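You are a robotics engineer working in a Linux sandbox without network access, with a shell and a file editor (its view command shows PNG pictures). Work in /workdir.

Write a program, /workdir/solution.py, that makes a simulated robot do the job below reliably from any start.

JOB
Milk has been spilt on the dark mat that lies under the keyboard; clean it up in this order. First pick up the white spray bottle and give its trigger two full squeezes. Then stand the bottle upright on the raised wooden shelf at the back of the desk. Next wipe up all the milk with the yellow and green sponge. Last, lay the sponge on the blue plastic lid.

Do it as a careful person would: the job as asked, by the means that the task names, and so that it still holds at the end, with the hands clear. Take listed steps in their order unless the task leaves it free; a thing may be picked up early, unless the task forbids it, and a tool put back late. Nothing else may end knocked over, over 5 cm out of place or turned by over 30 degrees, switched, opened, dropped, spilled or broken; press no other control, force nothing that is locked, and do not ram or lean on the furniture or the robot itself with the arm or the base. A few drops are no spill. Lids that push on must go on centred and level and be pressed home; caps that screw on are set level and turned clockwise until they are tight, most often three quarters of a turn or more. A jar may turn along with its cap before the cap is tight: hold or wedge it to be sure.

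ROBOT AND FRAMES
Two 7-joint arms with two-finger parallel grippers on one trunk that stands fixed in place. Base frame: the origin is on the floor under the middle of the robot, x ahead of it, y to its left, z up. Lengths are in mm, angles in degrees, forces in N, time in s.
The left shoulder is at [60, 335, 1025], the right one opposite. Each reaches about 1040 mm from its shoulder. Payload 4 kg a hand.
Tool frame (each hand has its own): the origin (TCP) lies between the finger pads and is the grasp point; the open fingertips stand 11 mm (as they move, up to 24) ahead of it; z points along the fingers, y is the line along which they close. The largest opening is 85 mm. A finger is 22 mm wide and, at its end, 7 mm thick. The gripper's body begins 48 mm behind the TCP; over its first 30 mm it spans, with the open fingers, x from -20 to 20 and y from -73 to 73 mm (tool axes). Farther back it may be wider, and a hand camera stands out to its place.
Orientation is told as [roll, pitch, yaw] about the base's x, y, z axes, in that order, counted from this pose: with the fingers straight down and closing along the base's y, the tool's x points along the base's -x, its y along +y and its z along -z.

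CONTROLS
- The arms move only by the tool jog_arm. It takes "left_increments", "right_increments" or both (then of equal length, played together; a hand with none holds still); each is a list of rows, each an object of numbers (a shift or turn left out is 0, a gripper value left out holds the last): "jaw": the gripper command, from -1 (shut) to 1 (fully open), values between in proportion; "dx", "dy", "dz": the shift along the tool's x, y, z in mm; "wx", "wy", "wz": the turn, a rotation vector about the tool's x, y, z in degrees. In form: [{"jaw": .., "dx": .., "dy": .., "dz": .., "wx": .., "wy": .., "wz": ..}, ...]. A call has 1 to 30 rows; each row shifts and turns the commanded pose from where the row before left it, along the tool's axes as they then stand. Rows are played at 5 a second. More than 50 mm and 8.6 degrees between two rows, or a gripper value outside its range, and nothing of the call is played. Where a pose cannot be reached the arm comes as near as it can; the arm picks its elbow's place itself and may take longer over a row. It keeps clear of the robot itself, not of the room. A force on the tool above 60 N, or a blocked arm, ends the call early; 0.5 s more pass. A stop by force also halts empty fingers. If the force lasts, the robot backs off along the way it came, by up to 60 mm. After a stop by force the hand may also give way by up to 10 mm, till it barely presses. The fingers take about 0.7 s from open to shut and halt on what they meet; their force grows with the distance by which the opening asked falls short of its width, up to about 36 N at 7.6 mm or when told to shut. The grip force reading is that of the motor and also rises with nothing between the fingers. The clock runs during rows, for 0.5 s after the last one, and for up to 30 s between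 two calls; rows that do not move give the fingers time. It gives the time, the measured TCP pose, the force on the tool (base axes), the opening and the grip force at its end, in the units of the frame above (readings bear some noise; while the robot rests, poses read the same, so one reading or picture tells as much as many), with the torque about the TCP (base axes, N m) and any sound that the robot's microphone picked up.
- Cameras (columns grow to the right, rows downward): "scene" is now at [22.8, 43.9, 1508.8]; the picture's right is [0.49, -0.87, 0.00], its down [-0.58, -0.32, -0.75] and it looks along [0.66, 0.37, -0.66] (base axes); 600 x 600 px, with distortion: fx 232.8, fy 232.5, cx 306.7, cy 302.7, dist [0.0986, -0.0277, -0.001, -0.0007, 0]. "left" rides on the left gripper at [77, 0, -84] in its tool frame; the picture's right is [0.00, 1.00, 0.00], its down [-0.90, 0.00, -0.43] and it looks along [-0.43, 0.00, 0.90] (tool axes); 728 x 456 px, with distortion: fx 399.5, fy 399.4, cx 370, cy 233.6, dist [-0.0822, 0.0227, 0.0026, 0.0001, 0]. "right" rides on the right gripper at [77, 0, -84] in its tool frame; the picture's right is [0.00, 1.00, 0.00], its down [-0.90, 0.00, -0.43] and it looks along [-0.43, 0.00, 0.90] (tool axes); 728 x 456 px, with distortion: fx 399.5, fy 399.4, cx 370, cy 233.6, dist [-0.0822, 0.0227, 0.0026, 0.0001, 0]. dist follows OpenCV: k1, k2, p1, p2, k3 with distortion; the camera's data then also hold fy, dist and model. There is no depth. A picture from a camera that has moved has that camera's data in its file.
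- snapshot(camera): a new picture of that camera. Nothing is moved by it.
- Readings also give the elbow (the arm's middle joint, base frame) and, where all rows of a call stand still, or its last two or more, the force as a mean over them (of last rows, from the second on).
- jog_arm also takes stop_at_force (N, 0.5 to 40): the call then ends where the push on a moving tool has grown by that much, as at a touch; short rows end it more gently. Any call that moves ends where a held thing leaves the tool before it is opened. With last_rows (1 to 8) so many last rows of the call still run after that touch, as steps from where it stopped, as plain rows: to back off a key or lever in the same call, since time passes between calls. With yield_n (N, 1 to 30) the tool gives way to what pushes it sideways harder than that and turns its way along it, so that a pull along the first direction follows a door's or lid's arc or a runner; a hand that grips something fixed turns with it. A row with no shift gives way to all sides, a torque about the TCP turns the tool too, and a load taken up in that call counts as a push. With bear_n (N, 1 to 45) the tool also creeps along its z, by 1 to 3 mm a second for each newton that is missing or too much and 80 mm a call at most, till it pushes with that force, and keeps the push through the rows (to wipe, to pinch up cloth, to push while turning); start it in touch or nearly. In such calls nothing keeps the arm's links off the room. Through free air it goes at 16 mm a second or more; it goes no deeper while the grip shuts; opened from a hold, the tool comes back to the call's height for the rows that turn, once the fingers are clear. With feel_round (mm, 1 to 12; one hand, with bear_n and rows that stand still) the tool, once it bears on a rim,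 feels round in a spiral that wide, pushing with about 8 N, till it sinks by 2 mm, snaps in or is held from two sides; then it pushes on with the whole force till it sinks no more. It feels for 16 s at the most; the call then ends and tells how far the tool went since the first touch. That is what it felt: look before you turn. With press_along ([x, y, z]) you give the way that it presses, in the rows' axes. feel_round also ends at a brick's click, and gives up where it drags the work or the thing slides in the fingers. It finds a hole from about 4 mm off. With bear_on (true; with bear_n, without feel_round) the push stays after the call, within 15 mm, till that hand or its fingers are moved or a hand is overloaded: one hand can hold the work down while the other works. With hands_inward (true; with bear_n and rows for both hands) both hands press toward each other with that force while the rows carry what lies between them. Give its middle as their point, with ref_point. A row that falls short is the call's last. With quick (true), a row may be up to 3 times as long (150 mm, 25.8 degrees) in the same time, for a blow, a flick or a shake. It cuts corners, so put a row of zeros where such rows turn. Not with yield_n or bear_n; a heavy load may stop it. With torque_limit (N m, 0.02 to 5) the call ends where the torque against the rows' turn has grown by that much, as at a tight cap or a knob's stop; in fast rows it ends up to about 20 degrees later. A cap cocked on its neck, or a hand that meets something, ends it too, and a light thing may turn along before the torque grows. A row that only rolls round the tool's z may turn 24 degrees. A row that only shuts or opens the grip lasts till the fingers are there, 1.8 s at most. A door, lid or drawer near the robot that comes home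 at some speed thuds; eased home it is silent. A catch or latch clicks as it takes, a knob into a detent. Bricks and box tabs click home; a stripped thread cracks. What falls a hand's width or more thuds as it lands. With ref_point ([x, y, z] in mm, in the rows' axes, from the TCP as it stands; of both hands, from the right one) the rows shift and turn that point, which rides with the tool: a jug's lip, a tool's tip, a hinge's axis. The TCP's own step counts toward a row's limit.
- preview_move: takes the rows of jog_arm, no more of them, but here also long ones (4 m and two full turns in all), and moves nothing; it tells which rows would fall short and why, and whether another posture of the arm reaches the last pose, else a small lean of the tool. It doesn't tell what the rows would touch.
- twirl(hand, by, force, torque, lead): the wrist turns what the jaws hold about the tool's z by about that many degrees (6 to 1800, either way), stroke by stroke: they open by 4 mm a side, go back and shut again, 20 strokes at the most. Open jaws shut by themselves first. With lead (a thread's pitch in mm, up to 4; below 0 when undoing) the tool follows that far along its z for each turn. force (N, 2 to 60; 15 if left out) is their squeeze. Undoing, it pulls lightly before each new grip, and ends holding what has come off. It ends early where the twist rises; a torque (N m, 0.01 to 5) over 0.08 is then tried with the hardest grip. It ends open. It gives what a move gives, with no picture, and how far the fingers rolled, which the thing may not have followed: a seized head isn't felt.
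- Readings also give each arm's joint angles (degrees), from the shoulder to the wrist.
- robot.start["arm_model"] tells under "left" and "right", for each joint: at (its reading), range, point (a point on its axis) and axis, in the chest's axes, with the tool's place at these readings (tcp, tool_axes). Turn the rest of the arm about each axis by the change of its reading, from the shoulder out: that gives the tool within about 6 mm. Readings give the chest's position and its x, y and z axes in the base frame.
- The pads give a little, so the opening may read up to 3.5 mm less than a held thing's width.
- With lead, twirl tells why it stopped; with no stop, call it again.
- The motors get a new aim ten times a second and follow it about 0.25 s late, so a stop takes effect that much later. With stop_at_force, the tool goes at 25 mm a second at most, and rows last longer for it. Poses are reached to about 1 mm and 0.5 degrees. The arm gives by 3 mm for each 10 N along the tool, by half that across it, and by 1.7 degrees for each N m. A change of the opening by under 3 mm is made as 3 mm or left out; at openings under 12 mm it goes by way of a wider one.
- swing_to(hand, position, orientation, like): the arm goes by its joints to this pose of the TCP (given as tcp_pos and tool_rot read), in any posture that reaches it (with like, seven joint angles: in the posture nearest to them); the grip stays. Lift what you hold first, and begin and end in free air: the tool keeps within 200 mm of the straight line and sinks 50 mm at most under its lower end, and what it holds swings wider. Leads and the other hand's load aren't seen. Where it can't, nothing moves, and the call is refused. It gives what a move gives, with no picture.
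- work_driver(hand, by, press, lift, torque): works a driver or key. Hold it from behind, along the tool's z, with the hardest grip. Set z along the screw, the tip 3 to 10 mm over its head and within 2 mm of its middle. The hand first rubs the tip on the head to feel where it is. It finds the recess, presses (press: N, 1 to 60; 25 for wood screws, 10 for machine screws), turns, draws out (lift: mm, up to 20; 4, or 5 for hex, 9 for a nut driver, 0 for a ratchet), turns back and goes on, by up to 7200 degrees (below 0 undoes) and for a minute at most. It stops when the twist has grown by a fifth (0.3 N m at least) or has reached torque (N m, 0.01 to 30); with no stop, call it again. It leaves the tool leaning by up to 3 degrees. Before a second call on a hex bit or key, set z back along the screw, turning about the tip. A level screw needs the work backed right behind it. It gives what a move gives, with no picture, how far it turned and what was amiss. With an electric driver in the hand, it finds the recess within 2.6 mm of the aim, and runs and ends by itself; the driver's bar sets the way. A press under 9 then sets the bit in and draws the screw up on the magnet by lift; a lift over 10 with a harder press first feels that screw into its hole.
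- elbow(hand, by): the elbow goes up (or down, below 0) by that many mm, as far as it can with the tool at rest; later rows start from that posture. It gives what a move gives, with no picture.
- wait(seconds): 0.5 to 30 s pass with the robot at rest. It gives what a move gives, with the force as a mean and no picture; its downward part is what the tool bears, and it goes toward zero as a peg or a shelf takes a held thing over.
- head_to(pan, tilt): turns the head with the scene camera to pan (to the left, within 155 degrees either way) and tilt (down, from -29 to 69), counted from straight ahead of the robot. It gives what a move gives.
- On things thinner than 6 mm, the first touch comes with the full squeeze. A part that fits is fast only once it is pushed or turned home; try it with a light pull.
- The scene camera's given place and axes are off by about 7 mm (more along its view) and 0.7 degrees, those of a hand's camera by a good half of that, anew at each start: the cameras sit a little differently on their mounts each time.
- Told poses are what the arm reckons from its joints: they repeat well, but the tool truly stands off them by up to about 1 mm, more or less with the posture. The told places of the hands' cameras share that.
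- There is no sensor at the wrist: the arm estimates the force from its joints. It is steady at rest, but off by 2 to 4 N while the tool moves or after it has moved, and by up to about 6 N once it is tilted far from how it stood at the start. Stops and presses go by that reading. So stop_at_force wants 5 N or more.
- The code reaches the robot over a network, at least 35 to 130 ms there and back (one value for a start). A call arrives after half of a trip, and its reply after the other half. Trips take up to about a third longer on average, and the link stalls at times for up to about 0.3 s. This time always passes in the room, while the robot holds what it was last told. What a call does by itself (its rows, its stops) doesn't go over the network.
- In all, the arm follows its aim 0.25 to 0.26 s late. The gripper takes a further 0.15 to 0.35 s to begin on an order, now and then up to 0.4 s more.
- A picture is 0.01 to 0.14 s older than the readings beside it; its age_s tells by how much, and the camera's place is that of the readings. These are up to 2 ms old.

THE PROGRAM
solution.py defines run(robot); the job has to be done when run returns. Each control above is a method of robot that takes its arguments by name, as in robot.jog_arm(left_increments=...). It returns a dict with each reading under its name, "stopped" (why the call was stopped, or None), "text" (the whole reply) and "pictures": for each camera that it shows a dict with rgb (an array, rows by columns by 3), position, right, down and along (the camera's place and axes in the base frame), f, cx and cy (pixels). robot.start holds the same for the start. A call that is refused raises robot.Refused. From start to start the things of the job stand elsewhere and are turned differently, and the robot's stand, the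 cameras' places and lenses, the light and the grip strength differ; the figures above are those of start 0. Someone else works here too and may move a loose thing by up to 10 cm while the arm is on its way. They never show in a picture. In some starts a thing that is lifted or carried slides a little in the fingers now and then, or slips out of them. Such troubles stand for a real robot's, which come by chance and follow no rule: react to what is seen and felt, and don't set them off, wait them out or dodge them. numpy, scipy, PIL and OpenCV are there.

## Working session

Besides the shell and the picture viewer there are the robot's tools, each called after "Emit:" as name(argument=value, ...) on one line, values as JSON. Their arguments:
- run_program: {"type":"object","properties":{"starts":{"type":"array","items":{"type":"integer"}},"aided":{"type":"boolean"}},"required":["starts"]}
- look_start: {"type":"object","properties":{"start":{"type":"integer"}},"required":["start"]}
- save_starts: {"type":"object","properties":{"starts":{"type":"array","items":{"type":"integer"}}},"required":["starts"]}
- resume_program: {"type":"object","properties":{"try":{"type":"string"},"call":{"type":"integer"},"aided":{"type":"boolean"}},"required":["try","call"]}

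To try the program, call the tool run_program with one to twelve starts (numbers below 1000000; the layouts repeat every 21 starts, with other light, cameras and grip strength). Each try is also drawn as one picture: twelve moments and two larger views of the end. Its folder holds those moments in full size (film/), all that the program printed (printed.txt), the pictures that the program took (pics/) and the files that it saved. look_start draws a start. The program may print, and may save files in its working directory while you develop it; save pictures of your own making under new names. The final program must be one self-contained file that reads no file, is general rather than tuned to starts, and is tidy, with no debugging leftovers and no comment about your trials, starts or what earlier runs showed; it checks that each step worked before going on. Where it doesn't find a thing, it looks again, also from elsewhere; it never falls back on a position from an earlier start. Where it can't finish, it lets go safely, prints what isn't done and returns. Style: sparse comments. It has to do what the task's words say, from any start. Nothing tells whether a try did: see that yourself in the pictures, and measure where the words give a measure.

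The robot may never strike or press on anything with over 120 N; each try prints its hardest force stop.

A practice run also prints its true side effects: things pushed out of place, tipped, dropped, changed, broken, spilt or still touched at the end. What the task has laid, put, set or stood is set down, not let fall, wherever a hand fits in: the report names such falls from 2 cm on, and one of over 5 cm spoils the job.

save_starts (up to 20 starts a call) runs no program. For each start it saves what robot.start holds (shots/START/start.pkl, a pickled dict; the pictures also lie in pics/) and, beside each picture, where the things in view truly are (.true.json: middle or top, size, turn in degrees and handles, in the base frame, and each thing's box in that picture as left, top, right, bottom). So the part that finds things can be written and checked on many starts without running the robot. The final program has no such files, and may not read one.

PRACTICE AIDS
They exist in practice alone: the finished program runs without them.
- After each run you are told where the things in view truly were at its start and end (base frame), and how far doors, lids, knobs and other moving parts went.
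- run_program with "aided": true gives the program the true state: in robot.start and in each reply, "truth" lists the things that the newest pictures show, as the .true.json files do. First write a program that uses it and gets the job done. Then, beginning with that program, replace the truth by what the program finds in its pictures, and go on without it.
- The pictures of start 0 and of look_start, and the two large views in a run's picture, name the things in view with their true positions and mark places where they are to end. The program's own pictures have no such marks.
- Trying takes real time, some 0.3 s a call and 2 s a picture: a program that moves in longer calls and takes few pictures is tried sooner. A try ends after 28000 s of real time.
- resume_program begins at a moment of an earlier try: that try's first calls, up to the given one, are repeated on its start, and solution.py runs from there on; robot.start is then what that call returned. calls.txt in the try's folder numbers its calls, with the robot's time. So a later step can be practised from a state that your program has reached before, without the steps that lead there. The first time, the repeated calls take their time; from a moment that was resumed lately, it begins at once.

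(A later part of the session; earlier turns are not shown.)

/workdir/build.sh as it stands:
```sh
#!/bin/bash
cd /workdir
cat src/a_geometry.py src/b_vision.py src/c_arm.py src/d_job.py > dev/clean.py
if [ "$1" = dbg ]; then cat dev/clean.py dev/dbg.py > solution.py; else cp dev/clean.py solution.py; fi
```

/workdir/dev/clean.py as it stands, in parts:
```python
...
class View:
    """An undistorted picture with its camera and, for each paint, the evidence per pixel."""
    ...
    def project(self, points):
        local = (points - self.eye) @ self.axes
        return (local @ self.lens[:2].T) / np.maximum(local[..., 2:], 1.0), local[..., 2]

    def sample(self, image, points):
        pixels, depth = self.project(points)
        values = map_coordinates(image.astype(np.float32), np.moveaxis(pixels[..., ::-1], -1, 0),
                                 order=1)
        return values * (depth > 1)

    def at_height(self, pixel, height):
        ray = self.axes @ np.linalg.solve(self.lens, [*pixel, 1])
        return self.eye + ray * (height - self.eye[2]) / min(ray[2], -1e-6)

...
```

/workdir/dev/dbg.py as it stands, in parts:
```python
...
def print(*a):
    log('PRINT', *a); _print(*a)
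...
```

View /workdir/pics/m.png

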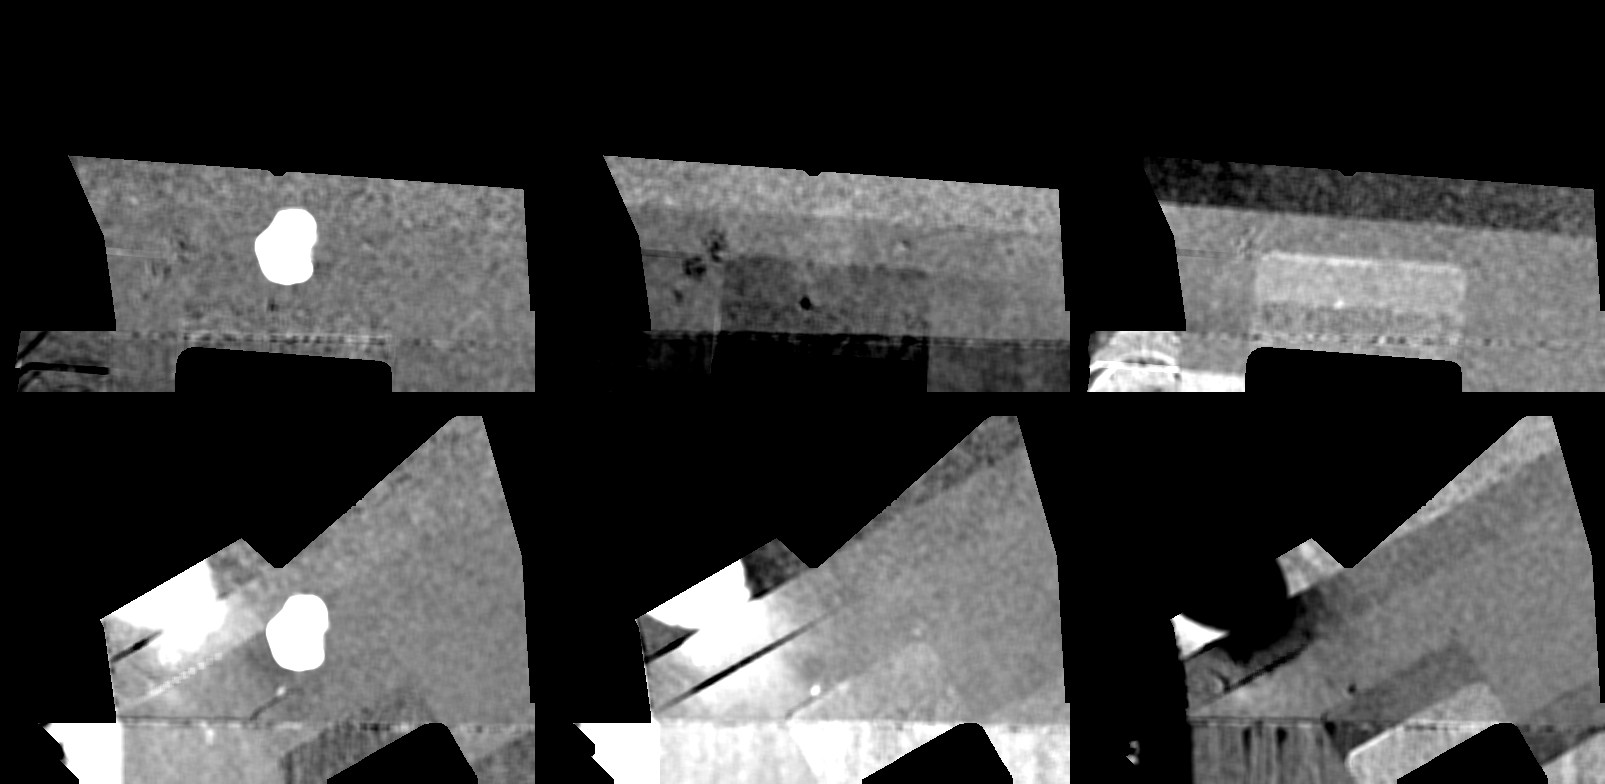

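```bash
cd /workdir; ./build.sh; md5sum solution.py; cp solution.py dev/final2.py; grep -c . solution.py; for f in runs/*/printed.txt; do if [ -s $f ]; then n=$(grep -c "not in the hand\|slid" $f); if [ $n != 0 ]; then echo "$f: $(grep 'Trouble\|Not done' $f | head -3 | tr '\n' '|' | cut -c1-260)"; fi; fi; done
```

```text
429b865fe769eb1cb49db58bc6444325  solution.py
1206
runs/013_start229/printed.txt: Trouble while squeezing the trigger twice: the bottle has slid in the fingers.|
runs/017_start25/printed.txt: Trouble while squeezing the trigger twice: the bottle is not in the hand.|
runs/017_start26/printed.txt: Trouble while standing the bottle on the shelf: the bottle is not in the hand.|Trouble while standing the bottle on the shelf: the bottle is never where it was seen.|Trouble while standing the bottle on the shelf: the bottle is never where it was seen.|
runs/017_start28/printed.txt: Trouble while squeezing the trigger twice: the bottle is not in the hand.|
runs/017_start30/printed.txt: Trouble while wiping up the milk: the sponge is not in the hand.|
runs/017_start31/printed.txt: Trouble while squeezing the trigger twice: the left arm did not get there: stopped in row 5 (left hand): the held thing left the tool; the commanded pose is now the measured one.|Trouble while squeezing the trigger twice: the bottle has slid in the fingers.|Tr
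runs/018_start2019/printed.txt: Trouble while standing the bottle on the shelf: the bottle is not in the hand.|Trouble while standing the bottle on the shelf: the bottle is not seen standing anywhere.|Trouble while standing the bottle on the shelf: the bottle is not seen standing anywhere.|
runs/020_start2019/printed.txt: Trouble while squeezing the trigger twice: the bottle has slid in the fingers.|
```

Emit:
run_program(starts=[4000,4001,4002,4003,4004,4005,4006,4007,4008,4009,4010,4011])

```text
start 4000: the program ran to its end; ended at 237 s after 125 calls; force stops 0; side effects: none; picture: runs/031_start4000/film.png
truly, at the start (base frame, mm): spray bottle middle [769.0, 514.0, 840.0], turned -166.0 degrees; desk shelf top [813.0, 827.0, 915.0], turned -45.0 degrees; sponge middle [706.0, 371.0, 721.0]; box lid middle [438.0, 622.0, 717.0], turned 45.0 degrees
truly, at the end (base frame, mm): spray bottle middle [788.0, 812.0, 1050.0], turned -155.0 degrees; sponge middle [486.0, 576.0, 741.0]; box lid middle [438.0, 622.0, 717.0], turned 45.0 degrees
truly, parts that move: spray bottle trigger turns from 0 (shut) to 20 (open) degrees: -0 at the start, -0 to 20 on the way, -0 at the end; loudspeaker volume knob turns from 0 (shut) to 270 (open) degrees: 0 at the start, 0 to 0 on the way, 0 at the end; control key slides from 0 (shut) to 4 (open) mm: -0 at the start, -0 to -0 on the way, -0 at the end; shift key slides from 0 (shut) to 4 (open) mm: -0 at the start, -0 to -0 on the way, -0 at the end; function key slides from 0 (shut) to 4 (open) mm: -0 at the start, -0 to -0 on the way, -0 at the end; caps lock key slides from 0 (shut) to 4 (open) mm: -0 at the start, -0 to -0 on the way, -0 at the end; tab key slides from 0 (shut)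 to 4 (open) mm: -0 at the start, -0 to -0 on the way, -0 at the end; letter z key slides from 0 (shut) to 4 (open) mm: -0 at the start, -0 to -0 on the way, -0 at the end

start 4001: the program ran to its end; ended at 238 s after 133 calls; force stops 0; side effects: none; picture: runs/031_start4001/film.png
truly, at the start (base frame, mm): spray bottle middle [658.0, 346.0, 840.0], turned 90.0 degrees; spray bottle trigger middle [658.0, 309.0, 930.0], turned to -0.0 degrees (shut 0.0, open 20.0); desk shelf top [849.0, 721.0, 915.0], turned -45.0 degrees; sponge middle [537.0, 232.0, 721.0]; box lid middle [474.0, 516.0, 717.0], turned 45.0 degrees
truly, at the end (base frame, mm): spray bottle middle [822.0, 712.0, 1050.0], turned -169.0 degrees; sponge middle [518.0, 468.0, 741.0]; box lid middle [474.0, 516.0, 717.0], turned 45.0 degrees
truly, parts that move: spray bottle trigger turns from 0 (shut) to 20 (open) degrees: -0 at the start, -0 to 20 on the way, -0 at the end; loudspeaker volume knob turns from 0 (shut) to 270 (open) degrees: 0 at the start, 0 to 0 on the way, 0 at the end; control key slides from 0 (shut) to 4 (open) mm: -0 at the start, -0 to -0 on the way, -0 at the end; shift key slides from 0 (shut) to 4 (open) mm: -0 at the start, -0 to -0 on the way, -0 at the end; function key slides from 0 (shut) to 4 (open) mm: -0 at the start, -0 to -0 on the way, -0 at the end; caps lock key slides from 0 (shut) to 4 (open) mm: -0 at the start, -0 to -0 on the way, -0 at the end; space key slides from 0 (shut) to 4 (open) mm: -0 at the start, -0 to -0 on the way, -0 at the end; letter m key slides from 0 (shut) to 4 (open) mm: -0 at the start, -0 to -0 on the way, -0 at the end

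start 4002: the program ran to its end; ended at 278 s after 147 calls; force stops 0; side effects: none; picture: runs/031_start4002/film.png
truly, at the start (base frame, mm): spray bottle middle [516.0, 177.0, 840.0], turned -19.0 degrees; spray bottle trigger middle [481.0, 189.0, 930.0], turned to -0.0 degrees (shut 0.0, open 20.0); desk shelf top [848.0, 651.0, 915.0], turned -45.0 degrees; sponge middle [634.0, 297.0, 721.0]; box lid middle [474.0, 446.0, 717.0], turned 45.0 degrees
truly, at the end (base frame, mm): spray bottle middle [837.0, 662.0, 1050.0], turned 166.0 degrees; spray bottle trigger middle [873.0, 653.0, 1140.0], turned to -0.0 degrees (shut 0.0, open 20.0); desk shelf top [848.0, 651.0, 915.0], turned -45.0 degrees; sponge middle [499.0, 421.0, 741.0]; box lid middle [474.0, 446.0, 717.0], turned 45.0 degrees
truly, parts that move: spray bottle trigger turns from 0 (shut) to 20 (open) degrees: -0 at the start, -0 to 20 on the way, -0 at the end; space key slides from 0 (shut) to 4 (open) mm: -0 at the start, -0 to -0 on the way, -0 at the end; second alt key slides from 0 (shut) to 4 (open) mm: -0 at the start, -0 to -0 on the way, -0 at the end; menu key slides from 0 (shut) to 4 (open) mm: -0 at the start, -0 to -0 on the way, -0 at the end; second control key slides from 0 (shut) to 4 (open) mm: -0 at the start, -0 to -0 on the way, -0 at the end; comma key slides from 0 (shut) to 4 (open) mm: -0 at the start, -0 to -0 on the way, -0 at the end; letter m key slides from 0 (shut) to 4 (open) mm: -0 at the start, -0 to -0 on the way, -0 at the end; dot key slides from 0 (shut) to 4 (open) mm: -0 at the start, -0 to -0 on the way, -0 at the end

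start 4003: the program ran to its end; ended at 326 s after 181 calls; force stops 0; side effects: none; picture: runs/031_start4003/film.png
truly, at the start (base frame, mm): spray bottle middle [798.0, 341.0, 840.0], turned 72.0 degrees; spray bottle trigger middle [786.0, 306.0, 930.0], turned to -0.0 degrees (shut 0.0, open 20.0); desk shelf top [849.0, 651.0, 915.0], turned -45.0 degrees; sponge middle [611.0, 307.0, 721.0]; box lid middle [474.0, 445.0, 717.0], turned 45.0 degrees
truly, at the end (base frame, mm): spray bottle middle [841.0, 658.0, 1050.0], turned -177.0 degrees; spray bottle trigger middle [878.0, 660.0, 1140.0], turned to -0.0 degrees (shut 0.0, open 20.0); desk shelf top [849.0, 651.0, 915.0], turned -45.0 degrees; sponge middle [497.0, 422.0, 741.0]; box lid middle [473.0, 448.0, 717.0], turned 45.0 degrees
truly, parts that move: spray bottle trigger turns from 0 (shut) to 20 (open) degrees: -0 at the start, -0 to 20 on the way, -0 at the end; loudspeaker volume knob turns from 0 (shut) to 270 (open) degrees: 0 at the start, 0 to 0 on the way, 0 at the end; control key slides from 0 (shut) to 4 (open) mm: -0 at the start, -0 to -0 on the way, -0 at the end; volume control dial turns from 0 (shut) to 240 (open) degrees: 120 at the start, 120 to 120 on the way, 120 at the end; caps lock key slides from 0 (shut) to 4 (open) mm: -0 at the start, -0 to -0 on the way, -0 at the end; shift key slides from 0 (shut) to 4 (open) mm: -0 at the start, -0 to -0 on the way, -0 at the end; tab key slides from 0 (shut) to 4 (open) mm: -0 at the start, -0 to -0 on the way, -0 at the end; tick key slides from 0 (shut) to 4 (open) mm: -0 at the start, -0 to -0 on the way, -0 at the end

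start 4004: the program ran to its end; ended at 299 s after 162 calls; force stops 0; side effects: none; picture: runs/031_start4004/film.png
truly, at the start (base frame, mm): spray bottle middle [732.0, 312.0, 840.0], turned 75.0 degrees; spray bottle trigger middle [722.0, 276.0, 930.0], turned to -0.0 degrees (shut 0.0, open 20.0); sponge middle [599.0, 110.0, 721.0]; box lid middle [509.0, 410.0, 717.0], turned 45.0 degrees
truly, at the end (base frame, mm): spray bottle middle [874.0, 624.0, 1050.0], turned 160.0 degrees; spray bottle trigger middle [908.0, 611.0, 1140.0], turned to -0.0 degrees (shut 0.0, open 20.0); desk shelf top [884.0, 616.0, 915.0], turned -45.0 degrees; sponge middle [511.0, 364.0, 741.0]; box lid middle [509.0, 410.0, 717.0], turned 45.0 degrees
truly, parts that move: spray bottle trigger turns from 0 (shut) to 20 (open) degrees: -0 at the start, -0 to 20 on the way, -0 at the end; loudspeaker volume knob turns from 0 (shut) to 270 (open) degrees: 0 at the start, 0 to 0 on the way, 0 at the end; control key slides from 0 (shut) to 4 (open) mm: -0 at the start, -0 to -0 on the way, -0 at the end; shift key slides from 0 (shut) to 4 (open) mm: -0 at the start, -0 to -0 on the way, -0 at the end; caps lock key slides from 0 (shut) to 4 (open) mm: -0 at the start, -0 to -0 on the way, -0 at the end; tab key slides from 0 (shut) to 4 (open) mm: -0 at the start, -0 to -0 on the way, -0 at the end; tick key slides from 0 (shut) to 4 (open) mm: -0 at the start, -0 to -0 on the way, -0 at the end; function key slides from 0 (shut) to 4 (open) mm: -0 at the start, -0 to -0 on the way, -0 at the end

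start 4005: the program ran to its end; ended at 250 s after 138 calls; force stops 0; side effects: none; picture: runs/031_start4005/film.png
truly, at the start (base frame, mm): spray bottle middle [610.0, 171.0, 840.0], turned 53.0 degrees; spray bottle trigger middle [588.0, 142.0, 930.0], turned to -0.0 degrees (shut 0.0, open 20.0); desk shelf top [884.0, 616.0, 915.0], turned -45.0 degrees; sponge middle [729.0, 239.0, 721.0]; box lid middle [509.0, 410.0, 717.0], turned 45.0 degrees
truly, at the end (base frame, mm): spray bottle middle [860.0, 613.0, 1050.0], turned -175.0 degrees; spray bottle trigger middle [896.0, 616.0, 1140.0], turned to -0.0 degrees (shut 0.0, open 20.0); sponge middle [535.0, 388.0, 741.0]; box lid middle [509.0, 410.0, 717.0], turned 45.0 degrees
truly, parts that move: spray bottle trigger turns from 0 (shut) to 20 (open) degrees: -0 at the start, -0 to 20 on the way, -0 at the end; space key slides from 0 (shut) to 4 (open) mm: -0 at the start, -0 to -0 on the way, -0 at the end; second alt key slides from 0 (shut) to 4 (open) mm: -0 at the start, -0 to -0 on the way, -0 at the end; alt key slides from 0 (shut) to 4 (open) mm: -0 at the start, -0 to -0 on the way, -0 at the end; letter n key slides from 0 (shut) to 4 (open) mm: -0 at the start, -0 to -0 on the way, -0 at the end; letter b key slides from 0 (shut) to 4 (open) mm: -0 at the start, -0 to -0 on the way, -0 at the end; letter m key slides from 0 (shut) to 4 (open) mm: -0 at the start, -0 to -0 on the way, -0 at the end; menu key slides from 0 (shut) to 4 (open) mm: -0 at the start, -0 to -0 on the way, -0 at the end

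start 4006: the program ran to its end; ended at 260 s after 137 calls; force stops 0; side effects: none; picture: runs/031_start4006/film.png
truly, at the start (base frame, mm): spray bottle middle [667.0, 280.0, 840.0], turned -28.0 degrees; spray bottle trigger middle [635.0, 298.0, 930.0], turned to -0.0 degrees (shut 0.0, open 20.0); sponge middle [513.0, 210.0, 721.0]; box lid middle [474.0, 516.0, 717.0], turned 45.0 degrees
truly, at the end (base frame, mm): spray bottle middle [827.0, 714.0, 1050.0], turned 167.0 degrees; spray bottle trigger middle [862.0, 705.0, 1140.0], turned to -0.0 degrees (shut 0.0, open 20.0); sponge middle [530.0, 488.0, 741.0]; box lid middle [474.0, 516.0, 717.0], turned 45.0 degrees
truly, parts that move: spray bottle trigger turns from 0 (shut) to 20 (open) degrees: -0 at the start, -0 to 20 on the way, -0 at the end; loudspeaker volume knob turns from 0 (shut) to 270 (open) degrees: 0 at the start, 0 to 0 on the way, 0 at the end; control key slides from 0 (shut) to 4 (open) mm: -0 at the start, -0 to -0 on the way, -0 at the end; shift key slides from 0 (shut) to 4 (open) mm: -0 at the start, -0 to -0 on the way, -0 at the end; function key slides from 0 (shut) to 4 (open) mm: -0 at the start, -0 to -0 on the way, -0 at the end; caps lock key slides from 0 (shut) to 4 (open) mm: -0 at the start, -0 to -0 on the way, -0 at the end; tab key slides from 0 (shut) to 4 (open) mm: -0 at the start, -0 to -0 on the way, -0 at the end; alt key slides from 0 (shut) to 4 (open) mm: -0 at the start, -0 to -0 on the way, -0 at the end

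start 4007: the program ran to its end; ended at 298 s after 170 calls; force stops 0; side effects: none; picture: runs/031_start4007/film.png
truly, at the start (base frame, mm): spray bottle middle [767.0, 392.0, 840.0], turned 62.0 degrees; spray bottle trigger middle [750.0, 360.0, 930.0], turned to -0.0 degrees (shut 0.0, open 20.0); desk shelf top [848.0, 651.0, 915.0], turned -45.0 degrees; sponge middle [552.0, 148.0, 721.0]; box lid middle [474.0, 446.0, 717.0], turned 45.0 degrees
truly, at the end (base frame, mm): spray bottle middle [837.0, 656.0, 1050.0], turned 121.0 degrees; spray bottle trigger middle [855.0, 625.0, 1140.0], turned to -0.0 degrees (shut 0.0, open 20.0); desk shelf top [848.0, 651.0, 915.0], turned -45.0 degrees; sponge middle [521.0, 397.0, 741.0]; box lid middle [474.0, 446.0, 717.0], turned 45.0 degrees
truly, parts that move: spray bottle trigger turns from 0 (shut) to 20 (open) degrees: -0 at the start, -0 to 20 on the way, -0 at the end; loudspeaker volume knob turns from 0 (shut) to 270 (open) degrees: 0 at the start, 0 to 0 on the way, 0 at the end; control key slides from 0 (shut) to 4 (open) mm: -0 at the start, -0 to -0 on the way, -0 at the end; shift key slides from 0 (shut) to 4 (open) mm: -0 at the start, -0 to -0 on the way, -0 at the end; function key slides from 0 (shut) to 4 (open) mm: -0 at the start, -0 to -0 on the way, -0 at the end; caps lock key slides from 0 (shut) to 4 (open) mm: -0 at the start, -0 to -0 on the way, -0 at the end; tab key slides from 0 (shut) to 4 (open) mm: -0 at the start, -0 to -0 on the way, -0 at the end; alt key slides from 0 (shut) to 4 (open) mm: -0 at the start, -0 to -0 on the way, -0 at the end
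Trouble while squeezing the trigger twice: the bottle has slid in the fingers.

start 4008: the program ran to its end; ended at 257 s after 136 calls; force stops 0; side effects: none; picture: runs/031_start4008/film.png
truly, at the start (base frame, mm): spray bottle middle [751.0, 344.0, 840.0], turned -27.0 degrees; spray bottle trigger middle [719.0, 361.0, 930.0], turned to -0.0 degrees (shut 0.0, open 20.0); desk shelf top [884.0, 686.0, 915.0], turned -45.0 degrees; sponge middle [588.0, 178.0, 721.0]; box lid middle [509.0, 481.0, 717.0], turned 45.0 degrees
truly, at the end (base frame, mm): spray bottle middle [852.0, 672.0, 1050.0], turned 105.0 degrees; spray bottle trigger middle [861.0, 637.0, 1140.0], turned to -0.0 degrees (shut 0.0, open 20.0); sponge middle [532.0, 457.0, 741.0]; box lid middle [509.0, 481.0, 717.0], turned 45.0 degrees
truly, parts that move: spray bottle trigger turns from 0 (shut) to 20 (open) degrees: -0 at the start, -0 to 20 on the way, -0 at the end; loudspeaker volume knob turns from 0 (shut) to 270 (open) degrees: 0 at the start, 0 to 0 on the way, 0 at the end; space key slides from 0 (shut) to 4 (open) mm: -0 at the start, -0 to -0 on the way, -0 at the end; letter j key slides from 0 (shut) to 4 (open) mm: -0 at the start, -0 to -0 on the way, -0 at the end; letter u key slides from 0 (shut) to 4 (open) mm: -0 at the start, -0 to -0 on the way, -0 at the end; second alt key slides from 0 (shut) to 4 (open) mm: -0 at the start, -0 to -0 on the way, -0 at the end; slash key slides from 0 (shut) to 4 (open) mm: -0 at the start, -0 to -0 on the way, -0 at the end; menu key slides from 0 (shut) to 4 (open) mm: -0 at the start, -0 to -0 on the way, -0 at the end

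start 4009: the program ran to its end; ended at 252 s after 138 calls; force stops 0; side effects: none; picture: runs/031_start4009/film.png
truly, at the start (base frame, mm): spray bottle middle [530.0, 227.0, 840.0], turned 156.0 degrees; spray bottle trigger middle [563.0, 212.0, 930.0], turned to -0.0 degrees (shut 0.0, open 20.0); desk shelf top [849.0, 721.0, 915.0], turned -45.0 degrees; sponge middle [752.0, 331.0, 721.0]; box lid middle [474.0, 516.0, 717.0], turned 45.0 degrees
truly, at the end (base frame, mm): sponge middle [523.0, 461.0, 741.0]; box lid middle [474.0, 516.0, 717.0], turned 45.0 degrees
truly, parts that move: spray bottle trigger turns from 0 (shut) to 20 (open) degrees: -0 at the start, -0 to 20 on the way, -0 at the end; control key slides from 0 (shut) to 4 (open) mm: -0 at the start, -0 to -0 on the way, -0 at the end; function key slides from 0 (shut) to 4 (open) mm: -0 at the start, -0 to -0 on the way, -0 at the end; space key slides from 0 (shut) to 4 (open) mm: -0 at the start, -0 to -0 on the way, -0 at the end; second alt key slides from 0 (shut) to 4 (open) mm: -0 at the start, -0 to -0 on the way, -0 at the end; menu key slides from 0 (shut) to 4 (open) mm: -0 at the start, -0 to -0 on the way, -0 at the end; second control key slides from 0 (shut) to 4 (open) mm: -0 at the start, -0 to -0 on the way, -0 at the end; back arrow key slides from 0 (shut) to 4 (open) mm: -0 at the start, -0 to -0 on the way, -0 at the end

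start 4010: the program ran to its end; ended at 248 s after 137 calls; force stops 0; side effects: none; picture: runs/031_start4010/film.png
truly, at the start (base frame, mm): spray bottle middle [341.0, -770.0, 840.0], turned 165.0 degrees; spray bottle trigger middle [376.0, -779.0, 930.0], turned to -0.0 degrees (shut 0.0, open 20.0); desk shelf top [686.0, -884.0, 915.0], turned -135.0 degrees; sponge middle [145.0, -552.0, 721.0]; box lid middle [481.0, -509.0, 717.0], turned -45.0 degrees
truly, at the end (base frame, mm): spray bottle middle [692.0, -872.0, 1050.0], turned 115.0 degrees; spray bottle trigger middle [708.0, -906.0, 1140.0], turned to -0.0 degrees (shut 0.0, open 20.0); desk shelf top [686.0, -884.0, 915.0], turned -135.0 degrees; sponge middle [405.0, -537.0, 741.0]; box lid middle [481.0, -509.0, 717.0], turned -45.0 degrees
truly, parts that move: spray bottle trigger turns from 0 (shut) to 20 (open) degrees: -0 at the start, -0 to 20 on the way, -0 at the end; loudspeaker volume knob turns from 0 (shut) to 270 (open) degrees: 0 at the start, 0 to 0 on the way, 0 at the end; control key slides from 0 (shut) to 4 (open) mm: -0 at the start, -0 to -0 on the way, -0 at the end; shift key slides from 0 (shut) to 4 (open) mm: -0 at the start, -0 to -0 on the way, -0 at the end; function key slides from 0 (shut) to 4 (open) mm: -0 at the start, -0 to -0 on the way, -0 at the end; caps lock key slides from 0 (shut) to 4 (open) mm: -0 at the start, -0 to -0 on the way, -0 at the end; alt key slides from 0 (shut) to 4 (open) mm: -0 at the start, -0 to -0 on the way, -0 at the end; letter z key slides from 0 (shut) to 4 (open) mm: -0 at the start, -0 to -0 on the way, -0 at the end

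start 4011: the program ran to its end; ended at 245 s after 132 calls; force stops 0; side effects: none; picture: runs/031_start4011/film.png
truly, at the start (base frame, mm): spray bottle middle [806.0, 395.0, 840.0], turned 19.0 degrees; spray bottle trigger middle [772.0, 383.0, 930.0], turned to -0.0 degrees (shut 0.0, open 20.0); sponge middle [609.0, 79.0, 721.0]; box lid middle [509.0, 481.0, 717.0], turned 45.0 degrees
truly, at the end (base frame, mm): spray bottle middle [848.0, 654.0, 1050.0], turned 144.0 degrees; spray bottle trigger middle [877.0, 632.0, 1140.0], turned to -0.0 degrees (shut 0.0, open 20.0); sponge middle [529.0, 458.0, 741.0]; box lid middle [509.0, 481.0, 717.0], turned 45.0 degrees
truly, parts that move: spray bottle trigger turns from 0 (shut) to 20 (open) degrees: -0 at the start, -0 to 20 on the way, -0 at the end; loudspeaker volume knob turns from 0 (shut) to 270 (open) degrees: 0 at the start, 0 to 0 on the way, 0 at the end; control key slides from 0 (shut) to 4 (open) mm: -0 at the start, -0 to -0 on the way, -0 at the end; shift key slides from 0 (shut) to 4 (open) mm: -0 at the start, -0 to -0 on the way, -0 at the end; function key slides from 0 (shut) to 4 (open) mm: -0 at the start, -0 to -0 on the way, -0 at the end; alt key slides from 0 (shut) to 4 (open) mm: -0 at the start, -0 to -0 on the way, -0 at the end; caps lock key slides from 0 (shut) to 4 (open) mm: -0 at the start, -0 to -0 on the way, -0 at the end; letter z key slides from 0 (shut) to 4 (open) mm: -0 at the start, -0 to -0 on the way, -0 at the end
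```

```bash
cd /workdir; cat > dev/verify.py <<'E'
import glob, json, sys, numpy as np
from PIL import Image, ImageDraw
import importlib.util
spec=importlib.util.spec_from_file_location('s','/workdir/dev/final2.py'); S=importlib.util.module_from_spec(spec); spec.loader.exec_module(S)
def load(p):
    d=json.load(open(p[:-4]+'.json')); d['rgb']=np.array(Image.open(p).convert('RGB')); return d
tiles=[]
for r in sorted(sum([glob.glob(f'/workdir/runs/{t}_*') for t in sys.argv[1:]],[])):
    ps=sorted(glob.glob(f'{r}/pics/*.png'))
    vs=[S.View(load(p)) for p in ps[-8:-5]]
    v=vs[-1]; c=v.at_height((366,125),706)
    f=v.axes[:,2].copy(); f[2]=0; f/=np.linalg.norm(f); l=np.array([-f[1],f[0],0])
    a,b=np.meshgrid(np.arange(110,-150,-1.),np.arange(130,-130,-1.),indexing='ij')
    pts=c+a[...,None]*f+b[...,None]*l
    out=np.zeros(a.shape+(3,))
    for w in vs:
        px,_=w.project(pts); ok=(px[...,1]<175)&(px[...,1]>3)&(px[...,0]>3)&(px[...,0]<724)
        ok|=(out.sum(-1)==0)&(w is vs[0])
        im=np.stack([w.sample(w.rgb[...,k],pts) for k in range(3)],-1)
        out[ok]=im[ok]
    im=Image.fromarray(np.clip(out*1.7,0,255).astype(np.uint8))
    ImageDraw.Draw(im).text((4,4),r.split('/')[-1]+f' {len(ps)}',fill=(255,255,0)); tiles.append(im)
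W=Image.new('RGB',(260*6,260*((len(tiles)+5)//6)))
for k,t in enumerate(tiles): W.paste(t,((k%6)*260,(k//6)*260))
W.save('/workdir/pics/m.png'); print(len(tiles))
E
python3 dev/verify.py 031
```

```text
12
```

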